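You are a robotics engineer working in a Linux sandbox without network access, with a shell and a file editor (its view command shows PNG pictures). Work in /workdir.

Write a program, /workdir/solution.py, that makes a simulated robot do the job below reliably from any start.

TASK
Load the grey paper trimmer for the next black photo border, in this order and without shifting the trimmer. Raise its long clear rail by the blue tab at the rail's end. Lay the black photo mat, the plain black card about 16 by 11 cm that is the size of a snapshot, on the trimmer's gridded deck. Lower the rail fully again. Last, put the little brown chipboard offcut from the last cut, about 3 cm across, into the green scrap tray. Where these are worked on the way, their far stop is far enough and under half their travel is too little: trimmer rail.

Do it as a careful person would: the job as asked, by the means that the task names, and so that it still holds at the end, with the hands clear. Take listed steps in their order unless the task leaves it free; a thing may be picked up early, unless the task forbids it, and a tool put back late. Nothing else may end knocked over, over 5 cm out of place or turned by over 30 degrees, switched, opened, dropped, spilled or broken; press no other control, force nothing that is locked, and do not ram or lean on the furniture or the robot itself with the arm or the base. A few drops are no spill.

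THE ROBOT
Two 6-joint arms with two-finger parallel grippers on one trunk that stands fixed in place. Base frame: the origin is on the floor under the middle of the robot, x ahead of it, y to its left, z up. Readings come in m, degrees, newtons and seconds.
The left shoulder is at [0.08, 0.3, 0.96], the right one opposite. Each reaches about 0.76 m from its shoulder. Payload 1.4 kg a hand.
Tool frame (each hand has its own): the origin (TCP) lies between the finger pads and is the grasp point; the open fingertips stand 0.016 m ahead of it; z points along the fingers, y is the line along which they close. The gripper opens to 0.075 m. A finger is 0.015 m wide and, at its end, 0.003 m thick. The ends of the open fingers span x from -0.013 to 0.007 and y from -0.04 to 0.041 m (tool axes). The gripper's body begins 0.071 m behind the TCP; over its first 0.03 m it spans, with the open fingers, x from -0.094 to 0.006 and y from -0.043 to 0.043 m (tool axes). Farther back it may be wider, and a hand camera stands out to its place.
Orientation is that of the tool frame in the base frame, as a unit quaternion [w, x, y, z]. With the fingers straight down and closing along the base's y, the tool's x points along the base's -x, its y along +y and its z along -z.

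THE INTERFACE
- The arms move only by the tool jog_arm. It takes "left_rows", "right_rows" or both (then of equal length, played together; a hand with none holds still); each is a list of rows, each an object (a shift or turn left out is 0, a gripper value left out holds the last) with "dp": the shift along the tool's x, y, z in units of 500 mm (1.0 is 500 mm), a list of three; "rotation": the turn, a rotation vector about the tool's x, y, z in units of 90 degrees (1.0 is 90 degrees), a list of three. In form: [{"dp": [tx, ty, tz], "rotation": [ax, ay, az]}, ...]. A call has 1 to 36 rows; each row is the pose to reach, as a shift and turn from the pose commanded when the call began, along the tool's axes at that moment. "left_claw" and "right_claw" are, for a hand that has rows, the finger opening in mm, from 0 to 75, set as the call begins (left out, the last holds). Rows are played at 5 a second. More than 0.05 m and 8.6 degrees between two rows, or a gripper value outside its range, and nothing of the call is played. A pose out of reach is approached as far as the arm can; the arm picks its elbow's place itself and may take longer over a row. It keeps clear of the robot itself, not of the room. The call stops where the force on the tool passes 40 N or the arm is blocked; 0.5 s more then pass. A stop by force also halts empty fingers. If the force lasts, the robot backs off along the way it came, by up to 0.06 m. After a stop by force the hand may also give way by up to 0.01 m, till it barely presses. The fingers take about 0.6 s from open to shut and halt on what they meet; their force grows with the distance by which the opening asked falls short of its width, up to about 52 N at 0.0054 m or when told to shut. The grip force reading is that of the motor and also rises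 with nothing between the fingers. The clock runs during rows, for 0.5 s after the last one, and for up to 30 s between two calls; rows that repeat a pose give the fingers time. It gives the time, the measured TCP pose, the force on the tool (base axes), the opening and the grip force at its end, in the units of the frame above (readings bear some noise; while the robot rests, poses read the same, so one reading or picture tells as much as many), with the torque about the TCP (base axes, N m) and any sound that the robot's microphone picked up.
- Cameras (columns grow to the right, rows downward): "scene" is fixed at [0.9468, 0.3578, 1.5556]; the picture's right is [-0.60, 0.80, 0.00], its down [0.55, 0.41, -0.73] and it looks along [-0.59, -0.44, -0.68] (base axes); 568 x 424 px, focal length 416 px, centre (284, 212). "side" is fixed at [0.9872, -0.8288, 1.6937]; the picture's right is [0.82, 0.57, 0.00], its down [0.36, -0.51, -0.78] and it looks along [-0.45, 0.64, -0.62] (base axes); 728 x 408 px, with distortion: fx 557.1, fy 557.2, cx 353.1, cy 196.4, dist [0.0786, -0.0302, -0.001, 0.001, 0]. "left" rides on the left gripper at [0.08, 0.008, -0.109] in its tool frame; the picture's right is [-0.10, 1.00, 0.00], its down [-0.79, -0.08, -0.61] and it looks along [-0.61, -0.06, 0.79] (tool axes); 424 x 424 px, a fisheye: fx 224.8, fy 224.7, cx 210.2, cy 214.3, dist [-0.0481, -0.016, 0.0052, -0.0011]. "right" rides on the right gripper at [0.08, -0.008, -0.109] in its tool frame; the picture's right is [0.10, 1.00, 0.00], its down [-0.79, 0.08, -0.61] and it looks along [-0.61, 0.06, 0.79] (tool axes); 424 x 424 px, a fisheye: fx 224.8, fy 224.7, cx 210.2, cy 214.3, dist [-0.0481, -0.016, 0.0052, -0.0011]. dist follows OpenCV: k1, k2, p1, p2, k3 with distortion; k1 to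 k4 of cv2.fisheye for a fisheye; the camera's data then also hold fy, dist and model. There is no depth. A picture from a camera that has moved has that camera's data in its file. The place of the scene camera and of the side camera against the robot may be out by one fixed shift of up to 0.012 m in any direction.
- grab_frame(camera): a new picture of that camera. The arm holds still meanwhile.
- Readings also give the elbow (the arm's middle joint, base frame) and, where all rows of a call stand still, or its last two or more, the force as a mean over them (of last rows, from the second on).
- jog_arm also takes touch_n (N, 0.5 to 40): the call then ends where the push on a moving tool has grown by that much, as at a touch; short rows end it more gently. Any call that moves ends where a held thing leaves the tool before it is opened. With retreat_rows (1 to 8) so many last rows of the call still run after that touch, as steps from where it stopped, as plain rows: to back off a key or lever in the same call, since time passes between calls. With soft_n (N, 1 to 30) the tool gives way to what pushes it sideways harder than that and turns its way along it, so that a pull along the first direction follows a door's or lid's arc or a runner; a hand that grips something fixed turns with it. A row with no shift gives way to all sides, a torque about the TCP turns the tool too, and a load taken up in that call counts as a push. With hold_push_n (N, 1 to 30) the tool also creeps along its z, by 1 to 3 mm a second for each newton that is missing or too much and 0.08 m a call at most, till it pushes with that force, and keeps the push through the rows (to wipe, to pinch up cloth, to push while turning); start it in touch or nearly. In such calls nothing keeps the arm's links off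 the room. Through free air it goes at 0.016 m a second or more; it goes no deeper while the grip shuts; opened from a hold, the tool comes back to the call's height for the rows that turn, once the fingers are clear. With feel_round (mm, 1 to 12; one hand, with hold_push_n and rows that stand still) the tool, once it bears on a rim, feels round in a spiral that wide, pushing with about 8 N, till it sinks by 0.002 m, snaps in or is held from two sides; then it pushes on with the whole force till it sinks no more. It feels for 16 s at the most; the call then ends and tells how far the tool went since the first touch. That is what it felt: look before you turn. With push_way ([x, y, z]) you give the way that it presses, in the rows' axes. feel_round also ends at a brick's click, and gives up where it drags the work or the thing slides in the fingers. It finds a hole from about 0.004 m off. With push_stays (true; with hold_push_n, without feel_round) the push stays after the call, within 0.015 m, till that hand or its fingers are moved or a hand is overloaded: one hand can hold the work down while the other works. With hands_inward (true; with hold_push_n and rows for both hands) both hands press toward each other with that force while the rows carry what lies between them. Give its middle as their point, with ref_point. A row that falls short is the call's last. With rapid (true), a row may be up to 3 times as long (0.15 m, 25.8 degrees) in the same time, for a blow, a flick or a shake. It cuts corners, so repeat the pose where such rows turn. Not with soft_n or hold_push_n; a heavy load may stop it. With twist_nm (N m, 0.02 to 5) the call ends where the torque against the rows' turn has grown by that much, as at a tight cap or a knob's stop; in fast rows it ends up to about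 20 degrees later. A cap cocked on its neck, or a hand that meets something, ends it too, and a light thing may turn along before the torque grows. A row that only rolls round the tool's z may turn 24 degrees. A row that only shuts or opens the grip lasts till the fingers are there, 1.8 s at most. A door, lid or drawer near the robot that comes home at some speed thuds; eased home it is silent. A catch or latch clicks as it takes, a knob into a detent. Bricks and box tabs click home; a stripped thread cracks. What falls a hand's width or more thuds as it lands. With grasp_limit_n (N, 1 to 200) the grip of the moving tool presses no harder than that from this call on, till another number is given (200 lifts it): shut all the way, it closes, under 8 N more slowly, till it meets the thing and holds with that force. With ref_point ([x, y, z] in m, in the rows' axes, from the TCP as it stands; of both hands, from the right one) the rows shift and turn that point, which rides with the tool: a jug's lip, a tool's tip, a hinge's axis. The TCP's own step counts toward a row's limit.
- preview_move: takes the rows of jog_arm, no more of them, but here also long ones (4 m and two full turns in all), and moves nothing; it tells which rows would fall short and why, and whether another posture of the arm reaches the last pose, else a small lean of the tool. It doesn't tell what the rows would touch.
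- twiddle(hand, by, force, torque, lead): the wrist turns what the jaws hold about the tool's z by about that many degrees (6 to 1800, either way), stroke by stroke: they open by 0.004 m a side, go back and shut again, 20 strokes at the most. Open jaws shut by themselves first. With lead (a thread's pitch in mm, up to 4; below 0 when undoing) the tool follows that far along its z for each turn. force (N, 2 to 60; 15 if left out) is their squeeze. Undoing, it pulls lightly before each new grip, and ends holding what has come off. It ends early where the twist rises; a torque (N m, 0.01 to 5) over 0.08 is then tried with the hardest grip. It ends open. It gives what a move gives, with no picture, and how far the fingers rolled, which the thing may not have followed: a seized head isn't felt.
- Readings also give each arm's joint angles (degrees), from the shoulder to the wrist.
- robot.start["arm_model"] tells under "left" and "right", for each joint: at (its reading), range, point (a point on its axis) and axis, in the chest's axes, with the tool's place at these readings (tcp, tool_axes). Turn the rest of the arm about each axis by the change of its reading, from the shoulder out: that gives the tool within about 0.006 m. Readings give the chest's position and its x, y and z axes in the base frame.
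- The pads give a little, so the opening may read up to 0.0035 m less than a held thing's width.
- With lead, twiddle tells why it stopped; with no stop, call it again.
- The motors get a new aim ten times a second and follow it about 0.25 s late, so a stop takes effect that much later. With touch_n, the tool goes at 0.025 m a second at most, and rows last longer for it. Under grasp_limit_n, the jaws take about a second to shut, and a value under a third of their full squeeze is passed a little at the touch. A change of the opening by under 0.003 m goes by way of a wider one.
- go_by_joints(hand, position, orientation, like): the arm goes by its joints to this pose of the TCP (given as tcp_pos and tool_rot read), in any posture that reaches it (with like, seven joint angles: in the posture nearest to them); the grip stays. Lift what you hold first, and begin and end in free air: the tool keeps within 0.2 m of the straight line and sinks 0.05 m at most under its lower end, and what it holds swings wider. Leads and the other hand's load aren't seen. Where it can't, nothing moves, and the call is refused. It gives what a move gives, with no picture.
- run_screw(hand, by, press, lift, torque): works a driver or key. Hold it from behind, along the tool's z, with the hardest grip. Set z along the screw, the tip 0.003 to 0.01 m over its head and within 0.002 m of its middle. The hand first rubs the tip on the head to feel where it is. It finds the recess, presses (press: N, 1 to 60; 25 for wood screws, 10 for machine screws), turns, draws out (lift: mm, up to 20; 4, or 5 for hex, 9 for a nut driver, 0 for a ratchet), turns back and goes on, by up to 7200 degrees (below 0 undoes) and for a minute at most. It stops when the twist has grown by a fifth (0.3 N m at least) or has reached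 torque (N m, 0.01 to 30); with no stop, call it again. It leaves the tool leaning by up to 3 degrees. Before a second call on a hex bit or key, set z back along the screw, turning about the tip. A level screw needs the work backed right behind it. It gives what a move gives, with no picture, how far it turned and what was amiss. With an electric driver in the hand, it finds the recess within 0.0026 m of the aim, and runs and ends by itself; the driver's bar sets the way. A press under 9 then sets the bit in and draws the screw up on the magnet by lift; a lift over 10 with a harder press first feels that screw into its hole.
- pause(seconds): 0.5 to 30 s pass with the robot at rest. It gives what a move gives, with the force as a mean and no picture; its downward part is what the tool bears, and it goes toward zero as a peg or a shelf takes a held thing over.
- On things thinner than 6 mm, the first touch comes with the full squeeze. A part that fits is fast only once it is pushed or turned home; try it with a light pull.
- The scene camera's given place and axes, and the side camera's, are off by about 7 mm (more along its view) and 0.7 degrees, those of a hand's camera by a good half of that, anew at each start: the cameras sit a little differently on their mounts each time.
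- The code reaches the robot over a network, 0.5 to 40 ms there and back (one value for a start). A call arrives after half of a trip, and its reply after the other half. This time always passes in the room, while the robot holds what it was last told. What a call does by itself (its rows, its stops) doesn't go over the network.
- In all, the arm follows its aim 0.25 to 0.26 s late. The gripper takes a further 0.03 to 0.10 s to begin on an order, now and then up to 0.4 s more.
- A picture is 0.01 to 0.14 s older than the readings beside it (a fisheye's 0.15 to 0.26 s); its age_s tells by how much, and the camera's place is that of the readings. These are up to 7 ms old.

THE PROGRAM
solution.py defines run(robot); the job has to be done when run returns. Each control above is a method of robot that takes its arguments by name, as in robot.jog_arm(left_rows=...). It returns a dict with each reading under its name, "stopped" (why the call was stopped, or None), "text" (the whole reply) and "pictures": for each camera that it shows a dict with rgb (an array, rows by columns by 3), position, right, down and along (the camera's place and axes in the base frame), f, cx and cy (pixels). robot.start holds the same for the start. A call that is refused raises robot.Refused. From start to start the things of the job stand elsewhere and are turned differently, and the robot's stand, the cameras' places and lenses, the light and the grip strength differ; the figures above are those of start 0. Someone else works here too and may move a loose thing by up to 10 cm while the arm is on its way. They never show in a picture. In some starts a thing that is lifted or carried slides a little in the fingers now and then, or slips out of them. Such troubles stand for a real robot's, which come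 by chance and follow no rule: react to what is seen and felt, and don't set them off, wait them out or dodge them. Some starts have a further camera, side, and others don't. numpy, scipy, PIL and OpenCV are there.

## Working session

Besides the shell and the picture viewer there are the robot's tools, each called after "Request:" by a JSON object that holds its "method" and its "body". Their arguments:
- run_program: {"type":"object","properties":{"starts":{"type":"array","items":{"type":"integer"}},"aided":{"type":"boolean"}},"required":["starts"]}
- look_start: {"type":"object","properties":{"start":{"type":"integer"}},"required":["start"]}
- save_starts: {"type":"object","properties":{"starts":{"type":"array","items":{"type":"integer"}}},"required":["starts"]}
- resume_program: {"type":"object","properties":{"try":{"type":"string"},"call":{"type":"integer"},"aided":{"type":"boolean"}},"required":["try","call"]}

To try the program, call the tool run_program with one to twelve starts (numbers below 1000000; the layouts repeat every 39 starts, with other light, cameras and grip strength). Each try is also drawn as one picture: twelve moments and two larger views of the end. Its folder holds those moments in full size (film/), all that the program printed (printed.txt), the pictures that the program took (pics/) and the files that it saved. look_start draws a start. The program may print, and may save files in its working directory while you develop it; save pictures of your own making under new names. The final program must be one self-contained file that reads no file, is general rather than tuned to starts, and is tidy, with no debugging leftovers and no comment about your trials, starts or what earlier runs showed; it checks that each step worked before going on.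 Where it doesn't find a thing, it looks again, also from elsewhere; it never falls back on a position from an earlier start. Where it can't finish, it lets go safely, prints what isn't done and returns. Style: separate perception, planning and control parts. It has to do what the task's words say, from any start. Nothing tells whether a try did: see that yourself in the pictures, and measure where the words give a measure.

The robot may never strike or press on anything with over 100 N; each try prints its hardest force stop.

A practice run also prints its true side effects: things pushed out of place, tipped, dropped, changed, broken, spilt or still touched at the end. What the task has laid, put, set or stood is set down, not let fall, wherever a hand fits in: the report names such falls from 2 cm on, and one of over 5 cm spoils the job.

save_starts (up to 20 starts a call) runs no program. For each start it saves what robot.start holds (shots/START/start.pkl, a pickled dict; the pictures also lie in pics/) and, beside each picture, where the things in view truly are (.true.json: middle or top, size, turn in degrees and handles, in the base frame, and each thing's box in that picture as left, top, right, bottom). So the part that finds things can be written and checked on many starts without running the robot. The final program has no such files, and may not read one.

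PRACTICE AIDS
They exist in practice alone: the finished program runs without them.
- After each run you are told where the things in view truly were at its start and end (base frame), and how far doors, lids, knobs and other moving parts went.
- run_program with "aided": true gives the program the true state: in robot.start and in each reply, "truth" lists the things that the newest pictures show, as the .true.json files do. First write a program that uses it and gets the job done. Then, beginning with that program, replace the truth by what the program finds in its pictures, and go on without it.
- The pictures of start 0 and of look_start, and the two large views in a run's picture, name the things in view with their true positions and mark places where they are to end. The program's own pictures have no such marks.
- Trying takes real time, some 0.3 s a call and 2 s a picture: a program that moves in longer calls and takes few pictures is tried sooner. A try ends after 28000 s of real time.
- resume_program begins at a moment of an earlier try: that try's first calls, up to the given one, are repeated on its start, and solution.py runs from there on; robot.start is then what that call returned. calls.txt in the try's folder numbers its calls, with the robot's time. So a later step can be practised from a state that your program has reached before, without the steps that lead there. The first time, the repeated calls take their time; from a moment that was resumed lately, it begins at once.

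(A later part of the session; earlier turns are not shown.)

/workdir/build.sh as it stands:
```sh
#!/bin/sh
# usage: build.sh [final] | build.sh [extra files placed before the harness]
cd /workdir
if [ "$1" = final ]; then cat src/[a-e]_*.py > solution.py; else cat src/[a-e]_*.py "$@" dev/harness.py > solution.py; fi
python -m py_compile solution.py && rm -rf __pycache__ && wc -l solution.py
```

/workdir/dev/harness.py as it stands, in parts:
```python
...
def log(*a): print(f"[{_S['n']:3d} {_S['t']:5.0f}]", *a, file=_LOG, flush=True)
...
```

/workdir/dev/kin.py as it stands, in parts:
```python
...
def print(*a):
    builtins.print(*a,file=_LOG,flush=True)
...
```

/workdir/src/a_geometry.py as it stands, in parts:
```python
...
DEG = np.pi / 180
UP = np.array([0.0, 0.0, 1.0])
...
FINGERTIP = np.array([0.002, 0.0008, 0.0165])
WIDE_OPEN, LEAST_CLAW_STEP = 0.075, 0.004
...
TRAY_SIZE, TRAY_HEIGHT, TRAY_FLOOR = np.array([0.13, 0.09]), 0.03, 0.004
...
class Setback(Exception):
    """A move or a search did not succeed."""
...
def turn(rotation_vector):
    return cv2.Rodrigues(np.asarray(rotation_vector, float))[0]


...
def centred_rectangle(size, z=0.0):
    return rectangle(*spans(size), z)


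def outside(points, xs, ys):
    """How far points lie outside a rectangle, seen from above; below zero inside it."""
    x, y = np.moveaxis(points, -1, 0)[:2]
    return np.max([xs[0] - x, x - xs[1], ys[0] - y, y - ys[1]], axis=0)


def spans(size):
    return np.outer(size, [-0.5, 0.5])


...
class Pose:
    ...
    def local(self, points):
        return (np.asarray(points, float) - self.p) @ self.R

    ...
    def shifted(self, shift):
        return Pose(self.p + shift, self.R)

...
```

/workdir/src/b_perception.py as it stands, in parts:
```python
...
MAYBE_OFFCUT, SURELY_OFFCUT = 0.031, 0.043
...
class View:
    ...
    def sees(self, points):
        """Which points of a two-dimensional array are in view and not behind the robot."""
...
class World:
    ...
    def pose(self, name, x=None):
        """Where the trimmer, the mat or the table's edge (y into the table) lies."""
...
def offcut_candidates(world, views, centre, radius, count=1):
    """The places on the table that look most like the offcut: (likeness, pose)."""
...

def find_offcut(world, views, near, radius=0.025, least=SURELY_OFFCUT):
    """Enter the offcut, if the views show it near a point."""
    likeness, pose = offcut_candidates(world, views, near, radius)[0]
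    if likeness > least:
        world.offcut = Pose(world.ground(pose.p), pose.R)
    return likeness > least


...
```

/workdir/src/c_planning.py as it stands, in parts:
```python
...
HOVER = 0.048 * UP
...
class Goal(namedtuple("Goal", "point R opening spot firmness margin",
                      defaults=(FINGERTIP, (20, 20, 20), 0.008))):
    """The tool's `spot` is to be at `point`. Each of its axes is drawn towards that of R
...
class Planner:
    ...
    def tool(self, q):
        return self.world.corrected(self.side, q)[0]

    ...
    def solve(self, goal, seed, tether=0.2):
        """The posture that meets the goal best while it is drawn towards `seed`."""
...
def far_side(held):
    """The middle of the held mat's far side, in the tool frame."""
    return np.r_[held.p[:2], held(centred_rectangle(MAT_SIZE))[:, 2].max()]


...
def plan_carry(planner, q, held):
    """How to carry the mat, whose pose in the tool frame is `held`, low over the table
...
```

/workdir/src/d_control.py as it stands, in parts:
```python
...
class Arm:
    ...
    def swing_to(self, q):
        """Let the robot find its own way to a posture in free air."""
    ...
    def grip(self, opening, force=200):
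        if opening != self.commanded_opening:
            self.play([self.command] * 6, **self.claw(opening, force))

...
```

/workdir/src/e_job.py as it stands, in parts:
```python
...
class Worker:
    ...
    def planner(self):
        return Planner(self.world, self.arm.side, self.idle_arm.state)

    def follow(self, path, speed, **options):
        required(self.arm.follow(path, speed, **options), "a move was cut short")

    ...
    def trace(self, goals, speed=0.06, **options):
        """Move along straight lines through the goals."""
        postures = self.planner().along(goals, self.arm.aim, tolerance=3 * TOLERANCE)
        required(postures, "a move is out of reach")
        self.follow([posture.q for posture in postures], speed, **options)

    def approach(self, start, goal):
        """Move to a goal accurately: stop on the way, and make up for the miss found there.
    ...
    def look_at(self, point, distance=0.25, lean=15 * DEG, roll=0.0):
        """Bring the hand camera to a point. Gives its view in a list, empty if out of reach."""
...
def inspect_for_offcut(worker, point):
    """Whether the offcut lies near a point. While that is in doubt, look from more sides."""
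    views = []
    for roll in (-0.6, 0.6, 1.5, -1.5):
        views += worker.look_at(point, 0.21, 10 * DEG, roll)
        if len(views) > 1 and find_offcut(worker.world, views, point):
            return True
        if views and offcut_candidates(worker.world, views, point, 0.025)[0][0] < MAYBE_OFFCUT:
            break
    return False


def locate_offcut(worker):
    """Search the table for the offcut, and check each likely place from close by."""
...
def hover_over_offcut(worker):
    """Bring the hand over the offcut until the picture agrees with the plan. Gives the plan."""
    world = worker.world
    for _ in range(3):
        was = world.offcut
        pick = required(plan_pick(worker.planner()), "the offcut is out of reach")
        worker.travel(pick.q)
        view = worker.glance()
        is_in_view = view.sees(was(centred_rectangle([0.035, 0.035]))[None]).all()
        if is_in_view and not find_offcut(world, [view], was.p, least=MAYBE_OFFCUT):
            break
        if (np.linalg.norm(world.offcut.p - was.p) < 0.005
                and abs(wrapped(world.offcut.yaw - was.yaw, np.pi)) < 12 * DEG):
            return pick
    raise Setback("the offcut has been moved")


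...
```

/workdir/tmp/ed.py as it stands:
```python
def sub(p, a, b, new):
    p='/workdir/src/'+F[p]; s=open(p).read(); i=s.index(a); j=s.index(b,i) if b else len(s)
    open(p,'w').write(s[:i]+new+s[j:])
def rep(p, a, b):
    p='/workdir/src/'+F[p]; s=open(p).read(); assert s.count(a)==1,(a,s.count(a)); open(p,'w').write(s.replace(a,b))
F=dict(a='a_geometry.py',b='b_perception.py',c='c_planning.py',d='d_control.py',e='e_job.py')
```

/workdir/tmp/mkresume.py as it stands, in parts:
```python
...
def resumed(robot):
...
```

View /workdir/tmp/b.png

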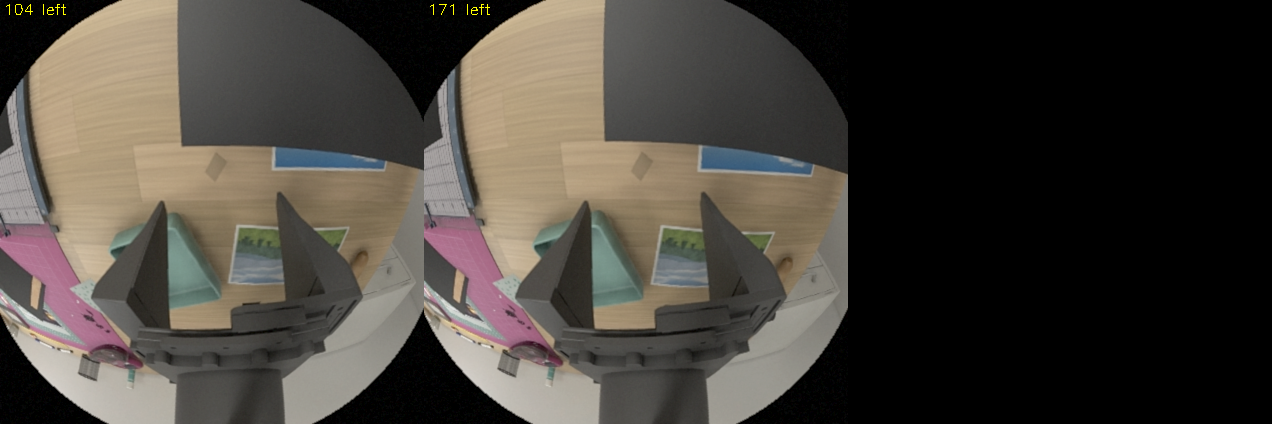

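View /workdir/tmp/a.png

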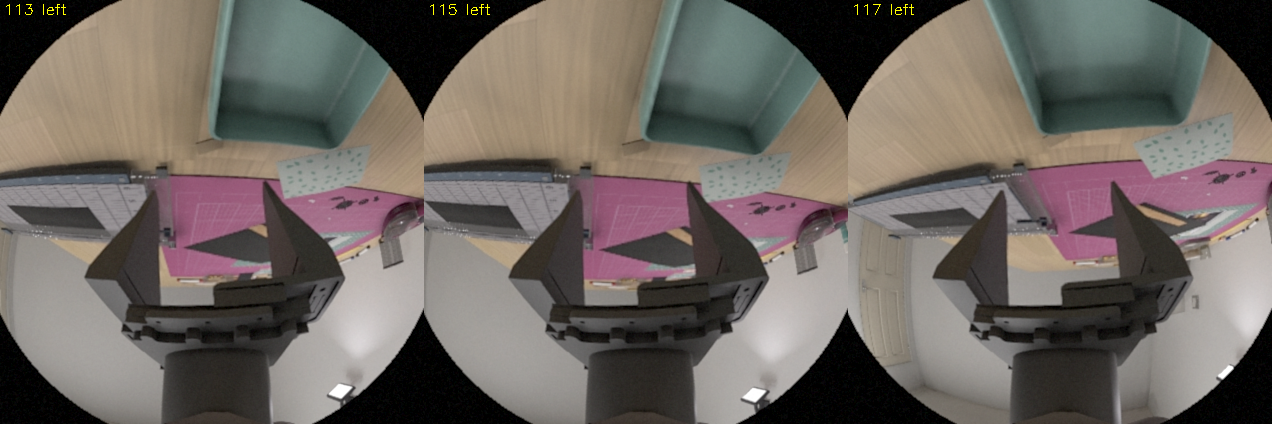

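```bash
cd /workdir/tmp; python - <<'E'
from ed import *
rep('b','''def find_offcut(world, views, near''','''def in_clear_sight(world, view, point):
    """Whether an offcut at this point would be hidden neither by the robot nor by the tray."""
    sight = world.tray.local(np.linspace(point + centred_rectangle([0.02, 0.02]), view.pose.p, 50))
    behind_tray = (outside(sight, *spans(TRAY_SIZE)) < 0.003) & (sight[..., 2] < TRAY_HEIGHT + 0.003)
    return view.sees(point + centred_rectangle([0.035, 0.035])[None]).all() and not behind_tray.any()


def find_offcut(world, views, near''')
rep('e','''        views += worker.look_at(point, 0.21, 10 * DEG, roll)
        if len(views) > 1 and find_offcut(worker.world, views, point):
            return True
        if views and offcut_candidates(worker.world, views, point, 0.025)[0][0] < MAYBE_OFFCUT:
            break
''','''        views += worker.look_at(point, 0.21, 10 * DEG, roll)
        if len(views) > 1 and find_offcut(world, views, point):
            return True
        clear = [view for view in views if in_clear_sight(world, view, point)]
        if clear and offcut_candidates(world, clear, point, 0.025)[0][0] < MAYBE_OFFCUT:
            break
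''')
rep('e','''    views = []
    for roll in (-0.6, 0.6''','''    world, views = worker.world, []
    for roll in (-0.6, 0.6''')
rep('e','''        is_in_view = view.sees(was(centred_rectangle([0.035, 0.035]))[None]).all()
        if is_in_view and not find_offcut(world, [view], was.p, least=MAYBE_OFFCUT):
''','''        if (in_clear_sight(world, view, was.p)
                and not find_offcut(world, [view], was.p, least=MAYBE_OFFCUT)):
''')
E
cat > b4.py <<'E'
VARIANTS=[(0,0,2.5,5),(2.5,0,2.5,5),(-2.5,0,2.5,5),(0,15,2.5,5),(0,-15,2.5,5),(0,0,0.5,3),(0,0,0.5,5)]
def run(robot):
    w=resumed(robot); w.arm.swing_to(w.arm.q); W=w.world; arm=w.arm
    for rep in range(4):
      for tilt,lean,press,force in VARIANTS:
        try:
            arm.grip(WIDE_OPEN); pick=hover_over_offcut(w)
        except Setback: locate_offcut(w); pick=hover_over_offcut(w)
        arm.grip(pick.goal.opening)
        R=w.planner().tool(w.planner().solve(pick.goal,arm.aim).q).R
        goal=pick.goal._replace(point=W.offcut.p,R=R@turn([0,lean*DEG,0])@turn([tilt*DEG,0,0]),firmness=(0,120,20),margin=0.004)
        goal=w.approach(goal.shifted(HOVER),goal); w.trace([goal],press=press)
        z0=W.tool(arm.state)(FINGERTIP)[2]; F=_S['last']['left_force'][2]; t0=np.degrees(W.tool(arm.state).R[2,1])
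        arm.grip(0,force); z1=W.tool(arm.state)(FINGERTIP)[2]; o=arm.opening; sq=arm.squeeze
        held=False
        if arm.holding:
            with contextlib.suppress(Setback): w.trace([goal,goal.shifted(0.012*UP)],0.05)
            held=arm.holding and arm.opening>0.008
            with contextlib.suppress(Setback): w.trace([goal],0.03)
        log("RESULT",(tilt,lean,press,force),held,f"w{o*1e3:.1f} sq{sq} z{(z0-W.table_z)*1e3:.1f} rise{(z1-z0)*1e3:.1f} F{F} tilt{t0:.1f} q6 {np.degrees(arm.q[5]):.0f}")
        if not held: w.trace([goal,goal.shifted(0.012*UP)],0.05)
        arm.grip(0.03); w.trace([pick.goal.shifted(HOVER)],0.05)
E
python mkresume.py 053_start483 111 b4.py
```

```text
1999 solution.py
```

Request:
{"method": "resume_program", "body": {"try": "053_start483", "call": 111}}

```text
start 483: the program ran to its end; ended at 1128 s after 347 calls; force stops 0; side effects: none; picture: runs/054_start483/film.png
truly, at the start (base frame, m): trimmer rail middle [0.472, 0.42, 0.774], turned to -0.0 degrees (shut 0.0, open 100.0); black photo mat middle [0.18, 0.46, 0.762], its own corners [[0.098, 0.408, 0.76], [0.258, 0.402, 0.76], [0.262, 0.512, 0.76], [0.102, 0.518, 0.76]], 100% lying open; trimmer deck top [0.417, 0.43, 0.771], turned 0.0 degrees; chipboard offcut middle [0.034, 0.555, 0.761], turned -35.0 degrees; green scrap tray middle [0.182, 0.654, 0.775], turned 174.0 degrees; fern card middle [0.3, 0.768, 0.763], its own corners [[0.293, 0.705, 0.76], [0.359, 0.743, 0.763], [0.308, 0.831, 0.762], [0.242, 0.793, 0.76]], 100% lying open; hills snapshot middle [0.0, 0.655, 0.762], its own corners [[-0.078, 0.608, 0.76], [0.073, 0.6, 0.76], [0.078, 0.702, 0.76], [-0.073, 0.71, 0.76]], 100% lying open; swing-out ruler middle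 [0.307, 0.445, 0.768], turned to 0.0 degrees (shut 0.0, open 90.0); width stop middle [0.43, 0.595, 0.779], slid to 0.0 (shut 0.0, open 0.09); beach snapshot middle [-0.03, 0.48, 0.762], its own corners [[-0.102, 0.424, 0.76], [0.049, 0.434, 0.76], [0.042, 0.536, 0.76], [-0.109, 0.526, 0.761]], 100% lying open; narrow black mat middle [0.035, 0.86, 0.761], its own corners [[0.024, 0.755, 0.76], [0.053, 0.756, 0.76], [0.046, 0.965, 0.76], [0.017, 0.964, 0.76]], 100% lying open; journal card middle [-0.035, 0.81, 0.761], its own corners [[-0.071, 0.757, 0.76], [0.005, 0.761, 0.76], [0.0, 0.863, 0.76], [-0.076, 0.859, 0.76]], 100% lying open; black compass die-cut middle [0.367, 0.852, 0.763], turned -3.0 degrees; black wheel die-cut middle [0.354, 0.885, 0.763], turned 0.0 degrees; paper trimmer middle [0.412, 0.434, 0.77], turned 0.0 degrees; black arrow die-cut middle [0.341, 0.906, 0.763], turned 50.0 degrees
truly, at the end (base frame, m): trimmer rail middle [0.473, 0.42, 0.774], turned to 0.1 degrees (shut 0.0, open 100.0); black photo mat middle [0.413, 0.354, 0.77], its own corners [[0.488, 0.416, 0.771], [0.328, 0.401, 0.771], [0.339, 0.291, 0.768], [0.498, 0.306, 0.768]], 100% lying open; trimmer deck top [0.417, 0.43, 0.771], turned 0.0 degrees; chipboard offcut middle [0.028, 0.543, 0.761], turned -65.0 degrees; green scrap tray middle [0.182, 0.654, 0.775], turned 174.0 degrees; beach snapshot middle [-0.032, 0.466, 0.762], its own corners [[-0.099, 0.404, 0.76], [0.051, 0.427, 0.76], [0.035, 0.528, 0.76], [-0.115, 0.505, 0.761]], 100% lying open; hills snapshot middle [0.0, 0.655, 0.762], its own corners [[-0.078, 0.608, 0.76], [0.073, 0.6, 0.76], [0.078, 0.702, 0.76], [-0.073, 0.71, 0.76]], 100% lying open; rubber brayer middle [-0.126, 0.725, 0.772], turned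 3.0 degrees; journal card middle [-0.035, 0.81, 0.761], its own corners [[-0.071, 0.757, 0.76], [0.005, 0.761, 0.76], [0.0, 0.863, 0.76], [-0.076, 0.859, 0.76]], 100% lying open; swing-out ruler middle [0.307, 0.444, 0.768], turned to 0.0 degrees (shut 0.0, open 90.0); narrow black mat middle [0.035, 0.86, 0.761], its own corners [[0.024, 0.755, 0.76], [0.053, 0.756, 0.76], [0.046, 0.965, 0.76], [0.017, 0.964, 0.76]], 100% lying open; fern card middle [0.3, 0.768, 0.763], its own corners [[0.293, 0.705, 0.76], [0.359, 0.743, 0.763], [0.308, 0.831, 0.762], [0.242, 0.793, 0.76]], 100% lying open; width stop middle [0.43, 0.595, 0.779], slid to 0.0 (shut 0.0, open 0.09); paper trimmer middle [0.413, 0.434, 0.77], turned 0.0 degrees; black feather die-cut middle [0.35, 0.822, 0.763], turned 20.0 degrees; cream card blank middle [-0.11, 0.965, 0.762], its own corners [[-0.055, 0.893, 0.76], [-0.06, 1.041, 0.76], [-0.165, 1.037, 0.76], [-0.16, 0.889, 0.76]], 100% lying open
truly, parts that move: trimmer rail turns from 0 (shut) to 100 (open) degrees: -0 at the start, -0 to 99.2 on the way, 0.1 at the end; swing-out ruler turns from 0 (shut) to 90 (open) degrees: 0 at the start, 0 to 0 on the way, 0 at the end; width stop slides from 0 (shut) to 90 (open) mm: 0 at the start, 0 to 0 on the way, 0 at the end; rubber roller turns from 0 (shut) to 360 (open) degrees: -0.1 at the start, -0.1 to -0.1 on the way, -0.1 at the end
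```

```bash
cd /workdir; grep -E "RESULT" runs/054_start483/log.txt | cut -c20- | sort -s -t')' -k1,1; tail -2 runs/054_start483/log.txt | cut -c1-200
```

```text
(-2.5, 0, 2.5, 5) True w12.9 sq6.0 z2.8 rise-0.5 F7.5 tilt2.4 q6 46
(-2.5, 0, 2.5, 5) True w12.9 sq8.5 z2.8 rise-0.4 F8.0 tilt2.3 q6 38
(-2.5, 0, 2.5, 5) True w12.9 sq6.7 z2.7 rise-0.2 F8.4 tilt2.6 q6 33
(-2.5, 0, 2.5, 5) True w12.9 sq9.9 z2.8 rise-0.6 F6.2 tilt2.2 q6 22
(0, -15, 2.5, 5) False w23.6 sq3.8 z3.1 rise-0.1 F9.5 tilt-0.2 q6 52
(0, -15, 2.5, 5) False w23.9 sq3.2 z3.0 rise-0.0 F10.3 tilt0.0 q6 43
(0, -15, 2.5, 5) False w23.4 sq3.9 z3.0 rise-0.0 F9.3 tilt0.0 q6 37
(0, -15, 2.5, 5) False w19.4 sq3.1 z2.8 rise-0.1 F7.8 tilt-0.1 q6 20
(0, 0, 0.5, 3) False w21.1 sq1.8 z2.5 rise-0.2 F6.2 tilt0.0 q6 42
(0, 0, 0.5, 3) False w24.1 sq2.5 z2.3 rise-0.0 F6.3 tilt0.0 q6 34
(0, 0, 0.5, 3) False w23.6 sq2.0 z2.3 rise0.0 F4.9 tilt-0.0 q6 29
(0, 0, 0.5, 3) False w23.4 sq2.3 z2.1 rise-0.0 F6.4 tilt-0.1 q6 18
(0, 0, 0.5, 5) True w13.1 sq4.6 z2.6 rise-0.2 F4.4 tilt-0.0 q6 40
(0, 0, 0.5, 5) True w12.9 sq6.8 z2.3 rise0.0 F5.2 tilt-0.0 q6 34
(0, 0, 0.5, 5) True w12.9 sq7.9 z2.4 rise-0.0 F5.2 tilt-0.0 q6 32
(0, 0, 0.5, 5) True w13.1 sq7.1 z2.4 rise-0.1 F4.5 tilt-0.2 q6 18
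(0, 0, 2.5, 5) False w20.1 sq3.1 z2.4 rise-0.3 F6.0 tilt-0.3 q6 45
(0, 0, 2.5, 5) False w24.1 sq2.4 z2.1 rise-0.1 F8.4 tilt-0.2 q6 39
(0, 0, 2.5, 5) True w13.1 sq4.9 z2.3 rise0.1 F5.1 tilt-0.0 q6 34
(0, 0, 2.5, 5) False w0.0 sq2.3 z2.3 rise1.1 F6.8 tilt-0.1 q6 29
(0, 15, 2.5, 5) False w19.4 sq3.8 z4.5 rise-0.2 F8.6 tilt-0.0 q6 33
(0, 15, 2.5, 5) False w23.8 sq3.3 z4.7 rise-0.1 F8.4 tilt0.0 q6 29
(0, 15, 2.5, 5) False w23.8 sq3.2 z4.5 rise-0.1 F8.3 tilt0.1 q6 24
(0, 15, 2.5, 5) False w20.7 sq3.8 z4.3 rise-0.1 F7.3 tilt0.0 q6 15
(2.5, 0, 2.5, 5) True w12.9 sq6.5 z2.8 rise-0.3 F6.9 tilt-2.3 q6 41
(2.5, 0, 2.5, 5) True w13.1 sq4.2 z2.7 rise-0.2 F7.6 tilt-2.5 q6 36
(2.5, 0, 2.5, 5) True w12.9 sq5.8 z2.9 rise-0.4 F5.6 tilt-2.5 q6 30
(2.5, 0, 2.5, 5) True w13.1 sq4.9 z2.4 rise-0.3 F8.7 tilt-2.4 q6 30
[347  1128] trace l tip [-390.6  114.7   46.8] miss [ 0.  -0.2 -1.1] F [0.0, 0.8, -1.7] w 30.0 0.0 
[347  1128] END cpu 118
```

```bash
cd /workdir/tmp; python - <<'E'
s=open('b4.py').read()
s=s.replace(s.split('\n')[0],"VARIANTS=[(0,None,2.5,5),(2.5,None,2.5,5),(-2.5,None,2.5,5),(0,1,2.5,5),(0,1,2.5,3),(0,None,2.5,7.5),(0,None,2.5,12),(0,1,2.5,7.5)]")
s=s.replace("tilt,lean,press,force in","tilt,relax,press,force in").replace("@turn([0,lean*DEG,0])","").replace("(tilt,lean,","(tilt,relax,")
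s=s.replace("        z0=","""        if relax is not None:
            goal=goal.shifted((W.tool(arm.state)(FINGERTIP)-goal.point)*UP); w.trace([goal],press=relax)
        z0=""")
open('b4.py','w').write(s)
E
python mkresume.py 053_start489 107 b4.py
```

```text
2001 solution.py
```

Request:
{"method": "resume_program", "body": {"try": "053_start489", "call": 107}}

```text
start 489: the program ran to its end; ended at 1137 s after 399 calls; force stops 0; side effects: none; picture: runs/055_start489/film.png
truly, at the start (base frame, m): trimmer rail middle [0.522, 0.42, 0.774], turned to -0.0 degrees (shut 0.0, open 100.0); black photo mat middle [0.23, 0.46, 0.762], its own corners [[0.148, 0.408, 0.76], [0.308, 0.402, 0.76], [0.312, 0.512, 0.76], [0.152, 0.518, 0.76]], 100% lying open; trimmer deck top [0.467, 0.43, 0.771], turned 0.0 degrees; chipboard offcut middle [0.088, 0.583, 0.761], turned 56.0 degrees; green scrap tray middle [0.253, 0.605, 0.775], turned -126.0 degrees; hills snapshot middle [0.05, 0.655, 0.762], its own corners [[-0.028, 0.608, 0.76], [0.123, 0.6, 0.76], [0.128, 0.702, 0.76], [-0.023, 0.71, 0.76]], 100% lying open; fern card middle [0.35, 0.768, 0.763], its own corners [[0.343, 0.705, 0.76], [0.409, 0.743, 0.763], [0.358, 0.831, 0.762], [0.292, 0.793, 0.76]], 100% lying open; beach snapshot middle [0.02, 0.48, 0.762], its own corners [[-0.052, 0.424, 0.76], [0.099, 0.434, 0.76], [0.092, 0.536, 0.76], [-0.059, 0.526, 0.761]], 100% lying open; swing-out ruler middle [0.357, 0.445, 0.768], turned to 0.0 degrees (shut 0.0, open 90.0); journal card middle [0.015, 0.81, 0.761], its own corners [[-0.021, 0.757, 0.76], [0.055, 0.761, 0.76], [0.05, 0.863, 0.76], [-0.026, 0.859, 0.76]], 100% lying open; narrow black mat middle [0.085, 0.86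, 0.761], its own corners [[0.074, 0.755, 0.76], [0.103, 0.756, 0.76], [0.096, 0.965, 0.76], [0.067, 0.964, 0.76]], 100% lying open; rubber brayer middle [-0.076, 0.725, 0.772], turned 3.0 degrees; width stop middle [0.48, 0.595, 0.779], slid to 0.0 (shut 0.0, open 0.09); rubber roller middle [-0.08, 0.8, 0.776], turned to -0.1 degrees (shut 0.0, open 360.0); black compass die-cut middle [0.417, 0.852, 0.763], turned -3.0 degrees; paper trimmer middle [0.462, 0.434, 0.77], turned 0.0 degrees
truly, at the end (base frame, m): trimmer rail middle [0.522, 0.42, 0.774], turned to 0.1 degrees (shut 0.0, open 100.0); black photo mat middle [0.465, 0.429, 0.772], its own corners [[0.392, 0.365, 0.77], [0.551, 0.383, 0.77], [0.539, 0.492, 0.773], [0.38, 0.474, 0.773]], 100% lying open; trimmer deck top [0.467, 0.43, 0.771], turned 0.0 degrees; chipboard offcut middle [0.071, 0.555, 0.761], turned -12.0 degrees; green scrap tray middle [0.253, 0.605, 0.775], turned -126.0 degrees; beach snapshot middle [0.021, 0.472, 0.762], its own corners [[-0.052, 0.417, 0.76], [0.1, 0.425, 0.76], [0.094, 0.527, 0.76], [-0.057, 0.519, 0.761]], 100% lying open; hills snapshot middle [0.041, 0.665, 0.762], its own corners [[-0.038, 0.62, 0.76], [0.113, 0.608, 0.76], [0.121, 0.709, 0.76], [-0.03, 0.722, 0.76]], 100% lying open; rubber brayer middle [-0.076, 0.725, 0.772], turned 3.0 degrees; journal card middle [0.015, 0.81, 0.761], its own corners [[-0.021, 0.757, 0.76], [0.055, 0.761, 0.76], [0.05, 0.863, 0.76], [-0.026, 0.859, 0.76]], 100% lying open; rubber roller middle [-0.08, 0.8, 0.776], turned to -0.1 degrees (shut 0.0, open 360.0); narrow black mat middle [0.085, 0.86, 0.761], its own corners [[0.074, 0.755, 0.76], [0.103, 0.756, 0.76], [0.096, 0.965, 0.76], [0.067, 0.964, 0.76]], 100%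 lying open; swing-out ruler middle [0.357, 0.445, 0.768], turned to 0.0 degrees (shut 0.0, open 90.0); fern card middle [0.35, 0.768, 0.763], its own corners [[0.343, 0.705, 0.76], [0.409, 0.743, 0.763], [0.358, 0.831, 0.762], [0.292, 0.793, 0.76]], 100% lying open; width stop middle [0.48, 0.595, 0.779], slid to 0.0 (shut 0.0, open 0.09); paper trimmer middle [0.463, 0.434, 0.77], turned 0.0 degrees; cream card blank middle [-0.06, 0.965, 0.762], its own corners [[-0.005, 0.893, 0.76], [-0.01, 1.041, 0.76], [-0.115, 1.037, 0.76], [-0.11, 0.889, 0.76]], 100% lying open
truly, parts that move: trimmer rail turns from 0 (shut) to 100 (open) degrees: -0 at the start, -0 to 100 on the way, 0.1 at the end; swing-out ruler turns from 0 (shut) to 90 (open) degrees: 0 at the start, 0 to 0 on the way, 0 at the end; width stop slides from 0 (shut) to 90 (open) mm: 0 at the start, 0 to 0 on the way, 0 at the end; rubber roller turns from 0 (shut) to 360 (open) degrees: -0.1 at the start, -0.1 to -0.1 on the way, -0.1 at the end
```

```bash
cd /workdir; cat > tmp/res.py <<'E'
import sys,collections,re
D=collections.defaultdict(list)
for l in open(f'/workdir/runs/{sys.argv[1]}/log.txt'):
    m=re.search(r'RESULT (\(.*\)) (\w+) w(\S+) sq(\S+) z(\S+) rise(\S+) F(\S+)',l)
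    if m: D[m[1]].append((f"ok" if m[2]=='True' else f"NO w{m[3]}")+f" z{m[5]} r{m[6]} F{m[7]}")
for k,v in D.items(): print(k,' | '.join(v))
E
python tmp/res.py 055_start489; tail -1 runs/055_start489/log.txt | cut -c1-200; cd tmp; python mkresume.py 053_start483 111 b4.py
```

```text
(0, None, 2.5, 5) ok z0.5 r0.1 F4.9 | ok z0.4 r-0.1 F5.0 | ok z0.3 r0.0 F5.6 | ok z0.2 r-0.0 F6.1
(2.5, None, 2.5, 5) ok z1.1 r-0.3 F6.1 | ok z0.9 r-0.1 F5.0 | ok z0.7 r-0.4 F6.9 | ok z0.8 r-0.5 F4.7
(-2.5, None, 2.5, 5) ok z1.3 r-0.4 F5.9 | ok z1.0 r-0.3 F6.3 | NO w0.0 z0.7 r0.8 F6.2 | ok z1.0 r-0.5 F6.1
(0, 1, 2.5, 5) ok z0.6 r0.0 F3.7 | ok z0.5 r0.1 F3.4 | ok z0.4 r-0.1 F4.7 | ok z0.2 r-0.0 F4.8
(0, 1, 2.5, 3) ok z0.8 r0.0 F-0.1 | ok z0.5 r0.1 F4.0 | ok z0.3 r-0.1 F4.9 | ok z0.3 r-0.1 F5.3
(0, None, 2.5, 7.5) ok z0.5 r0.0 F5.2 | ok z0.3 r0.0 F4.9 | ok z0.2 r-0.2 F6.2 | NO w0.2 z0.2 r1.3 F5.5
(0, None, 2.5, 12) ok z0.4 r-0.1 F4.5 | ok z0.3 r0.1 F5.6 | ok z0.2 r-0.0 F5.0 | ok z0.2 r0.0 F4.7
(0, 1, 2.5, 7.5) ok z0.6 r-0.1 F2.8 | ok z0.3 r-0.0 F3.6 | ok z0.3 r-0.1 F3.9 | ok z0.3 r-0.0 F4.0
[399  1137] END cpu 164
2001 solution.py
```

Request:
{"method": "resume_program", "body": {"try": "053_start483", "call": 111}}

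```text
start 483: the program ran to its end; ended at 1205 s after 398 calls; force stops 0; side effects: none; picture: runs/056_start483/film.png
truly, at the start (base frame, m): trimmer rail middle [0.472, 0.42, 0.774], turned to -0.0 degrees (shut 0.0, open 100.0); black photo mat middle [0.18, 0.46, 0.762], its own corners [[0.098, 0.408, 0.76], [0.258, 0.402, 0.76], [0.262, 0.512, 0.76], [0.102, 0.518, 0.76]], 100% lying open; trimmer deck top [0.417, 0.43, 0.771], turned 0.0 degrees; chipboard offcut middle [0.034, 0.555, 0.761], turned -35.0 degrees; green scrap tray middle [0.182, 0.654, 0.775], turned 174.0 degrees; fern card middle [0.3, 0.768, 0.763], its own corners [[0.293, 0.705, 0.76], [0.359, 0.743, 0.763], [0.308, 0.831, 0.762], [0.242, 0.793, 0.76]], 100% lying open; hills snapshot middle [0.0, 0.655, 0.762], its own corners [[-0.078, 0.608, 0.76], [0.073, 0.6, 0.76], [0.078, 0.702, 0.76], [-0.073, 0.71, 0.76]], 100% lying open; swing-out ruler middle [0.307, 0.445, 0.768], turned to 0.0 degrees (shut 0.0, open 90.0); width stop middle [0.43, 0.595, 0.779], slid to 0.0 (shut 0.0, open 0.09); beach snapshot middle [-0.03, 0.48, 0.762], its own corners [[-0.102, 0.424, 0.76], [0.049, 0.434, 0.76], [0.042, 0.536, 0.76], [-0.109, 0.526, 0.761]], 100% lying open; narrow black mat middle [0.035, 0.86, 0.761], its own corners [[0.024, 0.755, 0.76], [0.053, 0.756, 0.76], [0.046, 0.965, 0.76], [0.017, 0.964, 0.76]], 100% lying open; journal card middle [-0.035, 0.81, 0.761], its own corners [[-0.071, 0.757, 0.76], [0.005, 0.761, 0.76], [0.0, 0.863, 0.76], [-0.076, 0.859, 0.76]], 100% lying open; black compass die-cut middle [0.367, 0.852, 0.763], turned -3.0 degrees; black wheel die-cut middle [0.354, 0.885, 0.763], turned 0.0 degrees; paper trimmer middle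 [0.412, 0.434, 0.77], turned 0.0 degrees; black arrow die-cut middle [0.341, 0.906, 0.763], turned 50.0 degrees
truly, at the end (base frame, m): trimmer rail middle [0.473, 0.42, 0.774], turned to 0.1 degrees (shut 0.0, open 100.0); black photo mat middle [0.413, 0.354, 0.77], its own corners [[0.488, 0.416, 0.771], [0.328, 0.401, 0.771], [0.339, 0.291, 0.768], [0.498, 0.306, 0.768]], 100% lying open; trimmer deck top [0.417, 0.43, 0.771], turned 0.0 degrees; chipboard offcut middle [0.017, 0.545, 0.761], turned -113.0 degrees; green scrap tray middle [0.182, 0.654, 0.775], turned 174.0 degrees; beach snapshot middle [-0.039, 0.471, 0.762], its own corners [[-0.109, 0.412, 0.76], [0.042, 0.429, 0.76], [0.03, 0.53, 0.76], [-0.121, 0.513, 0.761]], 100% lying open; hills snapshot middle [0.0, 0.655, 0.762], its own corners [[-0.078, 0.608, 0.76], [0.073, 0.6, 0.76], [0.078, 0.702, 0.76], [-0.073, 0.71, 0.76]], 100% lying open; rubber brayer middle [-0.126, 0.725, 0.772], turned 3.0 degrees; journal card middle [-0.035, 0.81, 0.761], its own corners [[-0.071, 0.757, 0.76], [0.005, 0.761, 0.76], [0.0, 0.863, 0.76], [-0.076, 0.859, 0.76]], 100% lying open; rubber roller middle [-0.13, 0.8, 0.776], turned to -0.1 degrees (shut 0.0, open 360.0); swing-out ruler middle [0.307, 0.444, 0.768], turned to 0.0 degrees (shut 0.0, open 90.0); narrow black mat middle [0.035, 0.86, 0.761], its own corners [[0.024, 0.755, 0.76], [0.053, 0.756, 0.76], [0.046, 0.965, 0.76], [0.017, 0.964, 0.76]], 100% lying open; fern card middle [0.3, 0.768, 0.763], its own corners [[0.293, 0.705, 0.76], [0.359, 0.743, 0.763], [0.308, 0.831, 0.762], [0.242, 0.793, 0.76]], 100% lying open; width stop middle [0.43, 0.595, 0.779], slid to 0.0 (shut 0.0, open 0.09); paper trimmer middle [0.413, 0.434, 0.77],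 turned 0.0 degrees; cream card blank middle [-0.11, 0.965, 0.762], its own corners [[-0.055, 0.893, 0.76], [-0.06, 1.041, 0.76], [-0.165, 1.037, 0.76], [-0.16, 0.889, 0.76]], 100% lying open
truly, parts that move: trimmer rail turns from 0 (shut) to 100 (open) degrees: -0 at the start, -0 to 0.1 on the way, 0.1 at the end; swing-out ruler turns from 0 (shut) to 90 (open) degrees: 0 at the start, 0 to 0 on the way, 0 at the end; width stop slides from 0 (shut) to 90 (open) mm: 0 at the start, 0 to 0 on the way, 0 at the end; rubber roller turns from 0 (shut) to 360 (open) degrees: -0.1 at the start, -0.1 to -0.1 on the way, -0.1 at the end
```

```bash
cd /workdir; python tmp/res.py 056_start483
```

```text
(0, None, 2.5, 5) NO w23.9 z2.4 r0.0 F7.5 | ok z2.3 r-0.2 F6.1 | NO w21.1 z2.3 r-0.3 F6.5 | ok z2.2 r-0.3 F7.0
(2.5, None, 2.5, 5) ok z2.7 r-0.6 F8.9 | NO w0.0 z2.8 r0.6 F7.0 | ok z2.8 r-0.3 F6.7 | ok z2.6 r-0.3 F5.7
(-2.5, None, 2.5, 5) ok z2.8 r-0.3 F7.8 | ok z2.8 r-0.6 F7.5 | NO w12.5 z2.6 r0.2 F8.6 | ok z2.5 r-0.3 F8.2
(0, 1, 2.5, 5) NO w0.0 z2.7 r1.9 F-0.4 | ok z3.0 r0.1 F-1.8 | ok z2.8 r0.0 F-0.9 | ok z2.6 r-0.0 F-0.8
(0, 1, 2.5, 3) NO w0.0 z3.0 r1.3 F-1.1 | ok z2.7 r0.1 F-0.4 | NO w0.0 z2.8 r1.8 F-1.0 | ok z2.5 r0.3 F-1.3
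(0, None, 2.5, 7.5) ok z2.3 r-0.0 F7.3 | NO w0.0 z2.2 r1.2 F6.2 | ok z2.3 r-0.3 F6.5 | ok z1.8 r0.1 F7.7
(0, None, 2.5, 12) ok z2.3 r0.0 F6.6 | ok z2.1 r0.1 F8.0 | ok z2.2 r-0.1 F7.0 | ok z1.9 r0.0 F6.3
(0, 1, 2.5, 7.5) ok z2.8 r0.2 F-0.4 | ok z2.7 r0.0 F-1.0 | ok z2.7 r0.0 F-0.9 | ok z2.6 r-0.2 F-0.8
```

```bash
cd /workdir/tmp; cat > b4.py <<'E'
VARIANTS=[(2.5,5),(2.5,9),(2.5,12),(2.5,18),(4,12)]
def run(robot):
    w=resumed(robot); w.arm.swing_to(w.arm.q); W=w.world; arm=w.arm; home=W.offcut.p; rng=np.random.default_rng(1)
    for rep in range(12):
      for press,force in VARIANTS:
        try:
            arm.grip(WIDE_OPEN); pick=hover_over_offcut(w)
        except Setback: locate_offcut(w); pick=hover_over_offcut(w)
        arm.grip(pick.goal.opening)
        goal=pick.goal._replace(point=W.offcut.p)
        goal=w.approach(goal.shifted(HOVER),goal); w.trace([goal],press=press)
        z0=W.tool(arm.state)(FINGERTIP)[2]; F=_S['last']['left_force'][2]
        arm.grip(0,force); z1=W.tool(arm.state)(FINGERTIP)[2]; o=arm.opening; sq=arm.squeeze
        with contextlib.suppress(Setback): w.trace([goal,goal.shifted(0.015*UP)],0.01)
        held=arm.holding and arm.opening>0.008
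        log("RESULT",(press,force),held,f"w{o*1e3:.1f}/{arm.opening*1e3:.1f} sq{sq} z{(z0-W.table_z)*1e3:.1f} rise{(z1-z0)*1e3:.1f} F{F}")
        if held:
            goal=goal._replace(point=home+0.003*UP,R=turn(rng.normal()*0.2*UP)@goal.R,firmness=(0,20,2))
            with contextlib.suppress(Setback): w.trace([goal],0.03)
        arm.grip(0.03); w.trace([pick.goal.shifted(HOVER)],0.05)
E
cat > res.py <<'E'
import sys,collections,re
D=collections.defaultdict(list)
for r in sys.argv[1:]:
  for l in open(f'/workdir/runs/{r}/log.txt'):
    m=re.search(r'RESULT (\(.*\)) (\w+) w(\S+) sq(\S+) z(\S+) rise(\S+) F(\S+)',l)
    if m: D[m[1]].append("" if m[2]=='True' else f" NO w{m[3]} z{m[5]} r{m[6]} F{m[7]}")
for k,v in D.items(): print(k,v.count(""),'/',len(v),''.join(v))
E
grep -n "hover_over_offcut>travel" ../runs/053_start472/log.txt | cut -c1-20
```

```text
155:[107   311] cut>
```

```bash
cd /workdir/tmp; python mkresume.py 053_start472 108 b4.py
```

```text
1997 solution.py
```

Request:
{"method": "resume_program", "body": {"try": "053_start472", "call": 108}}

```text
start 472: the program ran to its end; ended at 2300 s after 766 calls; force stops 0; side effects: none; picture: runs/057_start472/film.png
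truly, at the start (base frame, m): trimmer rail middle [0.56, -0.108, 0.774], turned to -0.0 degrees (shut 0.0, open 100.0); black photo mat middle [0.382, 0.127, 0.762], its own corners [[0.287, 0.148, 0.76], [0.396, 0.031, 0.76], [0.477, 0.106, 0.76], [0.368, 0.223, 0.76]], 100% lying open; trimmer deck top [0.528, -0.061, 0.771], turned -45.0 degrees; chipboard offcut middle [0.482, 0.194, 0.761], turned -113.0 degrees; green scrap tray middle [0.57, 0.344, 0.775], turned 164.0 degrees; hills snapshot middle [0.392, 0.392, 0.762], its own corners [[0.304, 0.415, 0.76], [0.405, 0.302, 0.76], [0.481, 0.37, 0.76], [0.38, 0.483, 0.76]], 100% lying open; beach snapshot middle [0.247, 0.29, 0.762], its own corners [[0.157, 0.301, 0.76], [0.271, 0.202, 0.76], [0.338, 0.279, 0.76], [0.224, 0.378, 0.761]], 100% lying open; rubber brayer middle [0.353, 0.531, 0.772], turned -42.0 degrees; journal card middle [0.477, 0.527, 0.761], its own corners [[0.415, 0.515, 0.76], [0.471, 0.464, 0.76], [0.54, 0.539, 0.76], [0.483, 0.59, 0.76]], 100% lying open; narrow black mat middle [0.562, 0.513, 0.761], its own corners [[0.48, 0.446, 0.76], [0.501, 0.426, 0.76], [0.644, 0.579, 0.76], [0.623, 0.599, 0.76]], 100% lying open; paper trimmer middle [0.528, -0.055, 0.77], turned -45.0 degrees; rubber roller middle [0.403, 0.587, 0.776], turned to -0.1 degrees (shut 0.0, open 360.0); swing-out ruler middle [0.461, 0.027, 0.768], turned to 0.0 degrees (shut 0.0, open 90.0); fern card middle [0.685, 0.26, 0.763], its own corners [[0.635, 0.221, 0.76], [0.708, 0.201, 0.763], [0.735, 0.3, 0.762], [0.662, 0.319, 0.76]], 100% lying open; width stop middle [0.654, 0.046, 0.779], slid to 0.0 (shut 0.0, open 0.09); black feather die-cut middle [0.758, 0.263, 0.763], turned -25.0 degrees
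truly, at the end (base frame, m): trimmer rail middle [0.56, -0.108, 0.774], turned to 0.1 degrees (shut 0.0, open 100.0); black photo mat middle [0.527, -0.063, 0.772], its own corners [[0.541, 0.033, 0.773], [0.433, -0.085, 0.769], [0.514, -0.159, 0.77], [0.622, -0.041, 0.774]], 100% lying open; trimmer deck top [0.528, -0.062, 0.771], turned -45.0 degrees; chipboard offcut middle [0.481, 0.189, 0.761], turned 29.0 degrees; green scrap tray middle [0.57, 0.344, 0.775], turned 164.0 degrees; swing-out ruler middle [0.461, 0.026, 0.768], turned to 0.0 degrees (shut 0.0, open 90.0); fern card middle [0.685, 0.26, 0.763], its own corners [[0.635, 0.221, 0.76], [0.708, 0.201, 0.763], [0.735, 0.3, 0.762], [0.662, 0.319, 0.76]], 100% lying open; hills snapshot middle [0.392, 0.392, 0.762], its own corners [[0.304, 0.415, 0.76], [0.405, 0.302, 0.76], [0.481, 0.37, 0.76], [0.38, 0.483, 0.76]], 100% lying open; width stop middle [0.654, 0.046, 0.779], slid to 0.0 (shut 0.0, open 0.09); beach snapshot middle [0.247, 0.29, 0.762], its own corners [[0.157, 0.301, 0.76], [0.271, 0.202, 0.76], [0.338, 0.279, 0.76], [0.224, 0.378, 0.761]], 100% lying open; paper trimmer middle [0.528, -0.056, 0.77], turned -45.0 degrees; black feather die-cut middle [0.758, 0.263, 0.763], turned -25.0 degrees; black compass die-cut middle [0.791, 0.272, 0.763], turned -48.0 degrees; narrow black mat middle [0.562, 0.513, 0.761], its own corners [[0.48, 0.446, 0.76], [0.501, 0.426, 0.76], [0.644, 0.579, 0.76], [0.623, 0.599, 0.76]], 100% lying open; journal card middle [0.477, 0.527, 0.761], its own corners [[0.415, 0.515, 0.76], [0.471, 0.464, 0.76], [0.54, 0.539, 0.76], [0.483, 0.59, 0.76]], 100% lying open; black wheel die-cut middle [0.805, 0.305, 0.763], turned -45.0 degrees
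truly, parts that move: trimmer rail turns from 0 (shut) to 100 (open) degrees: -0 at the start, -0 to 98.9 on the way, 0.1 at the end; rubber roller turns from 0 (shut) to 360 (open) degrees: -0.1 at the start, -0.1 to -0.1 on the way, -0.1 at the end; swing-out ruler turns from 0 (shut) to 90 (open) degrees: 0 at the start, 0 to 0 on the way, 0 at the end; width stop slides from 0 (shut) to 90 (open) mm: 0 at the start, 0 to 0 on the way, 0 at the end
```

```bash
cd /workdir/tmp; python res.py 057_start472; python mkresume.py 053_start483 111 b4.py
```

```text
(2.5, 5) 11 / 12  NO w0.0/0.0 z-0.7 r1.5 F3.5
(2.5, 9) 10 / 12  NO w0.0/0.0 z-0.4 r1.6 F4.9 NO w0.0/0.0 z-0.1 r1.8 F3.8
(2.5, 12) 10 / 12  NO w0.0/0.0 z-0.4 r1.1 F4.1 NO w0.0/0.0 z-0.4 r1.3 F4.1
(2.5, 18) 11 / 12  NO w0.0/0.0 z-0.7 r2.4 F3.9
(4, 12) 8 / 12  NO w0.0/0.0 z-1.0 r2.3 F6.5 NO w0.0/0.0 z-0.4 r1.3 F6.3 NO w0.0/0.0 z-0.2 r1.2 F7.1 NO w0.0/0.0 z-0.2 r2.1 F5.0
1997 solution.py
```

Request:
{"method": "resume_program", "body": {"try": "053_start483", "call": 111}}

```text
start 483: the program ran to its end; ended at 2254 s after 810 calls; force stops 0; side effects: none; picture: runs/058_start483/film.png
truly, at the start (base frame, m): trimmer rail middle [0.472, 0.42, 0.774], turned to -0.0 degrees (shut 0.0, open 100.0); black photo mat middle [0.18, 0.46, 0.762], its own corners [[0.098, 0.408, 0.76], [0.258, 0.402, 0.76], [0.262, 0.512, 0.76], [0.102, 0.518, 0.76]], 100% lying open; trimmer deck top [0.417, 0.43, 0.771], turned 0.0 degrees; chipboard offcut middle [0.034, 0.555, 0.761], turned -35.0 degrees; green scrap tray middle [0.182, 0.654, 0.775], turned 174.0 degrees; fern card middle [0.3, 0.768, 0.763], its own corners [[0.293, 0.705, 0.76], [0.359, 0.743, 0.763], [0.308, 0.831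, 0.762], [0.242, 0.793, 0.76]], 100% lying open; hills snapshot middle [0.0, 0.655, 0.762], its own corners [[-0.078, 0.608, 0.76], [0.073, 0.6, 0.76], [0.078, 0.702, 0.76], [-0.073, 0.71, 0.76]], 100% lying open; swing-out ruler middle [0.307, 0.445, 0.768], turned to 0.0 degrees (shut 0.0, open 90.0); width stop middle [0.43, 0.595, 0.779], slid to 0.0 (shut 0.0, open 0.09); beach snapshot middle [-0.03, 0.48, 0.762], its own corners [[-0.102, 0.424, 0.76], [0.049, 0.434, 0.76], [0.042, 0.536, 0.76], [-0.109, 0.526, 0.761]], 100% lying open; narrow black mat middle [0.035, 0.86, 0.761], its own corners [[0.024, 0.755, 0.76], [0.053, 0.756, 0.76], [0.046, 0.965, 0.76], [0.017, 0.964, 0.76]], 100% lying open; journal card middle [-0.035, 0.81, 0.761], its own corners [[-0.071, 0.757, 0.76], [0.005, 0.761, 0.76], [0.0, 0.863, 0.76], [-0.076, 0.859, 0.76]], 100% lying open; black compass die-cut middle [0.367, 0.852, 0.763], turned -3.0 degrees; black wheel die-cut middle [0.354, 0.885, 0.763], turned 0.0 degrees; paper trimmer middle [0.412, 0.434, 0.77], turned 0.0 degrees; black arrow die-cut middle [0.341, 0.906, 0.763], turned 50.0 degrees
truly, at the end (base frame, m): trimmer rail middle [0.473, 0.42, 0.774], turned to 0.1 degrees (shut 0.0, open 100.0); black photo mat middle [0.413, 0.354, 0.77], its own corners [[0.488, 0.416, 0.771], [0.328, 0.401, 0.771], [0.339, 0.291, 0.768], [0.498, 0.306, 0.768]], 100% lying open; trimmer deck top [0.417, 0.43, 0.771], turned 0.0 degrees; chipboard offcut middle [0.035, 0.554, 0.766], turned 143.0 degrees; green scrap tray middle [0.182, 0.654, 0.775], turned 174.0 degrees; fern card middle [0.3, 0.768, 0.763], its own corners [[0.293, 0.705, 0.76], [0.359, 0.743, 0.763], [0.308, 0.831, 0.762], [0.242, 0.793, 0.76]], 100%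 lying open; width stop middle [0.43, 0.595, 0.779], slid to 0.0 (shut 0.0, open 0.09); black compass die-cut middle [0.367, 0.852, 0.763], turned -3.0 degrees; swing-out ruler middle [0.307, 0.444, 0.768], turned to 0.0 degrees (shut 0.0, open 90.0); black wheel die-cut middle [0.354, 0.885, 0.763], turned 0.0 degrees; black arrow die-cut middle [0.341, 0.906, 0.763], turned 50.0 degrees; paper trimmer middle [0.413, 0.434, 0.77], turned 0.0 degrees; hills snapshot middle [0.0, 0.655, 0.762], its own corners [[-0.078, 0.608, 0.76], [0.073, 0.6, 0.76], [0.078, 0.702, 0.76], [-0.073, 0.71, 0.76]], 100% lying open; orange wheel-print strip middle [0.514, 0.806, 0.766], its own corners [[0.454, 0.725, 0.765], [0.592, 0.873, 0.766], [0.575, 0.888, 0.766], [0.437, 0.74, 0.765]], 100% lying open; narrow black mat middle [0.035, 0.86, 0.761], its own corners [[0.024, 0.755, 0.76], [0.053, 0.756, 0.76], [0.046, 0.965, 0.76], [0.017, 0.964, 0.76]], 100% lying open; journal card middle [-0.035, 0.81, 0.761], its own corners [[-0.071, 0.757, 0.76], [0.005, 0.761, 0.76], [0.0, 0.863, 0.76], [-0.076, 0.859, 0.76]], 100% lying open
truly, parts that move: trimmer rail turns from 0 (shut) to 100 (open) degrees: -0 at the start, -0 to 0.1 on the way, 0.1 at the end; swing-out ruler turns from 0 (shut) to 90 (open) degrees: 0 at the start, 0 to 0 on the way, 0 at the end; width stop slides from 0 (shut) to 90 (open) mm: 0 at the start, 0 to 0 on the way, 0 at the end; rubber roller turns from 0 (shut) to 360 (open) degrees: -0.1 at the start, -0.1 to -0.1 on the way, -0.1 at the end; embosser lever turns from -9 (shut) to 0 (open) degrees: -9 at the start, -9 to -9 on the way, -9 at the end
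 in hover_over_offcut
    raise Setback("the offcut has been moved")
<run_path>.Setback: the offcut has been moved

During handling of the above exception, another exception occurred:

Traceback (most recent call last):
  File "solution.py", line 1994, in run
    try: _run(_Robot(robot))
         ~~~~^^^^^^^^^^^^^^^
  File "solution.py", line 1909, in run
    except Setback: locate_offcut(w); pick=hover_over_offcut(w)
                    ~~~~~~~~~~~~~^^^
  File "solution.py", line 1674, in locate_offcut
    raise Setback("the offcut was not found")
<run_path>.Setback: the offcut was not found
```

```bash
cd /workdir/tmp; python res.py 058_start483
```

```text
(2.5, 5) 12 / 12 
(2.5, 9) 11 / 12  NO w0.0/0.0 z2.3 r1.1 F6.9
(2.5, 12) 7 / 12  NO w0.0/0.0 z2.2 r1.3 F6.4 NO w0.0/0.0 z2.3 r1.4 F6.2 NO w0.0/0.0 z1.8 r1.1 F5.4 NO w0.0/0.0 z1.6 r1.4 F7.0 NO w0.0/0.0 z1.6 r1.4 F5.7
(2.5, 18) 8 / 12  NO w0.0/0.0 z2.3 r1.1 F7.0 NO w0.0/0.0 z2.4 r1.2 F4.9 NO w0.0/0.0 z1.5 r1.9 F7.9 NO w0.6/0.6 z1.6 r0.0 F5.4
(4, 12) 11 / 11 
```

```bash
cd /workdir; cat > tmp/drop.py <<'E'

_carry = carry_mat; _dropped = []
def carry_mat(worker, held):
    if _dropped: return _carry(worker, held)
    _dropped.append(1); arm = worker.arm; worker.foot = far_side(held)
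    carry = plan_carry(worker.planner(), arm.aim, held)
    y = worker.world.pose("trimmer").p
    share = 0.35 if y[0] > 0.58 else 0.5 if y[0] > 0.55 else 0.65 if y[0] > 0.5 else 0.5
    worker.follow(carry.path[:int(len(carry.path) * share)], 0.06)
    arm.grip(0.012); t = worker.world.tool(arm.state)
    g = Goal(t(FINGERTIP), t.R, 0.012, FINGERTIP, (3, 3, 3), 0.003)
    with contextlib.suppress(Setback): worker.trace([g, g.shifted(-0.04 * t.R[:, 2])], 0.2)
    raise Setback("test drop")
E
./build.sh tmp/drop.py; awk 'length>100 {print FILENAME": "FNR}' src/*
```

```text
1979 solution.py
src/b_perception.py: 638
src/b_perception.py: 639
```

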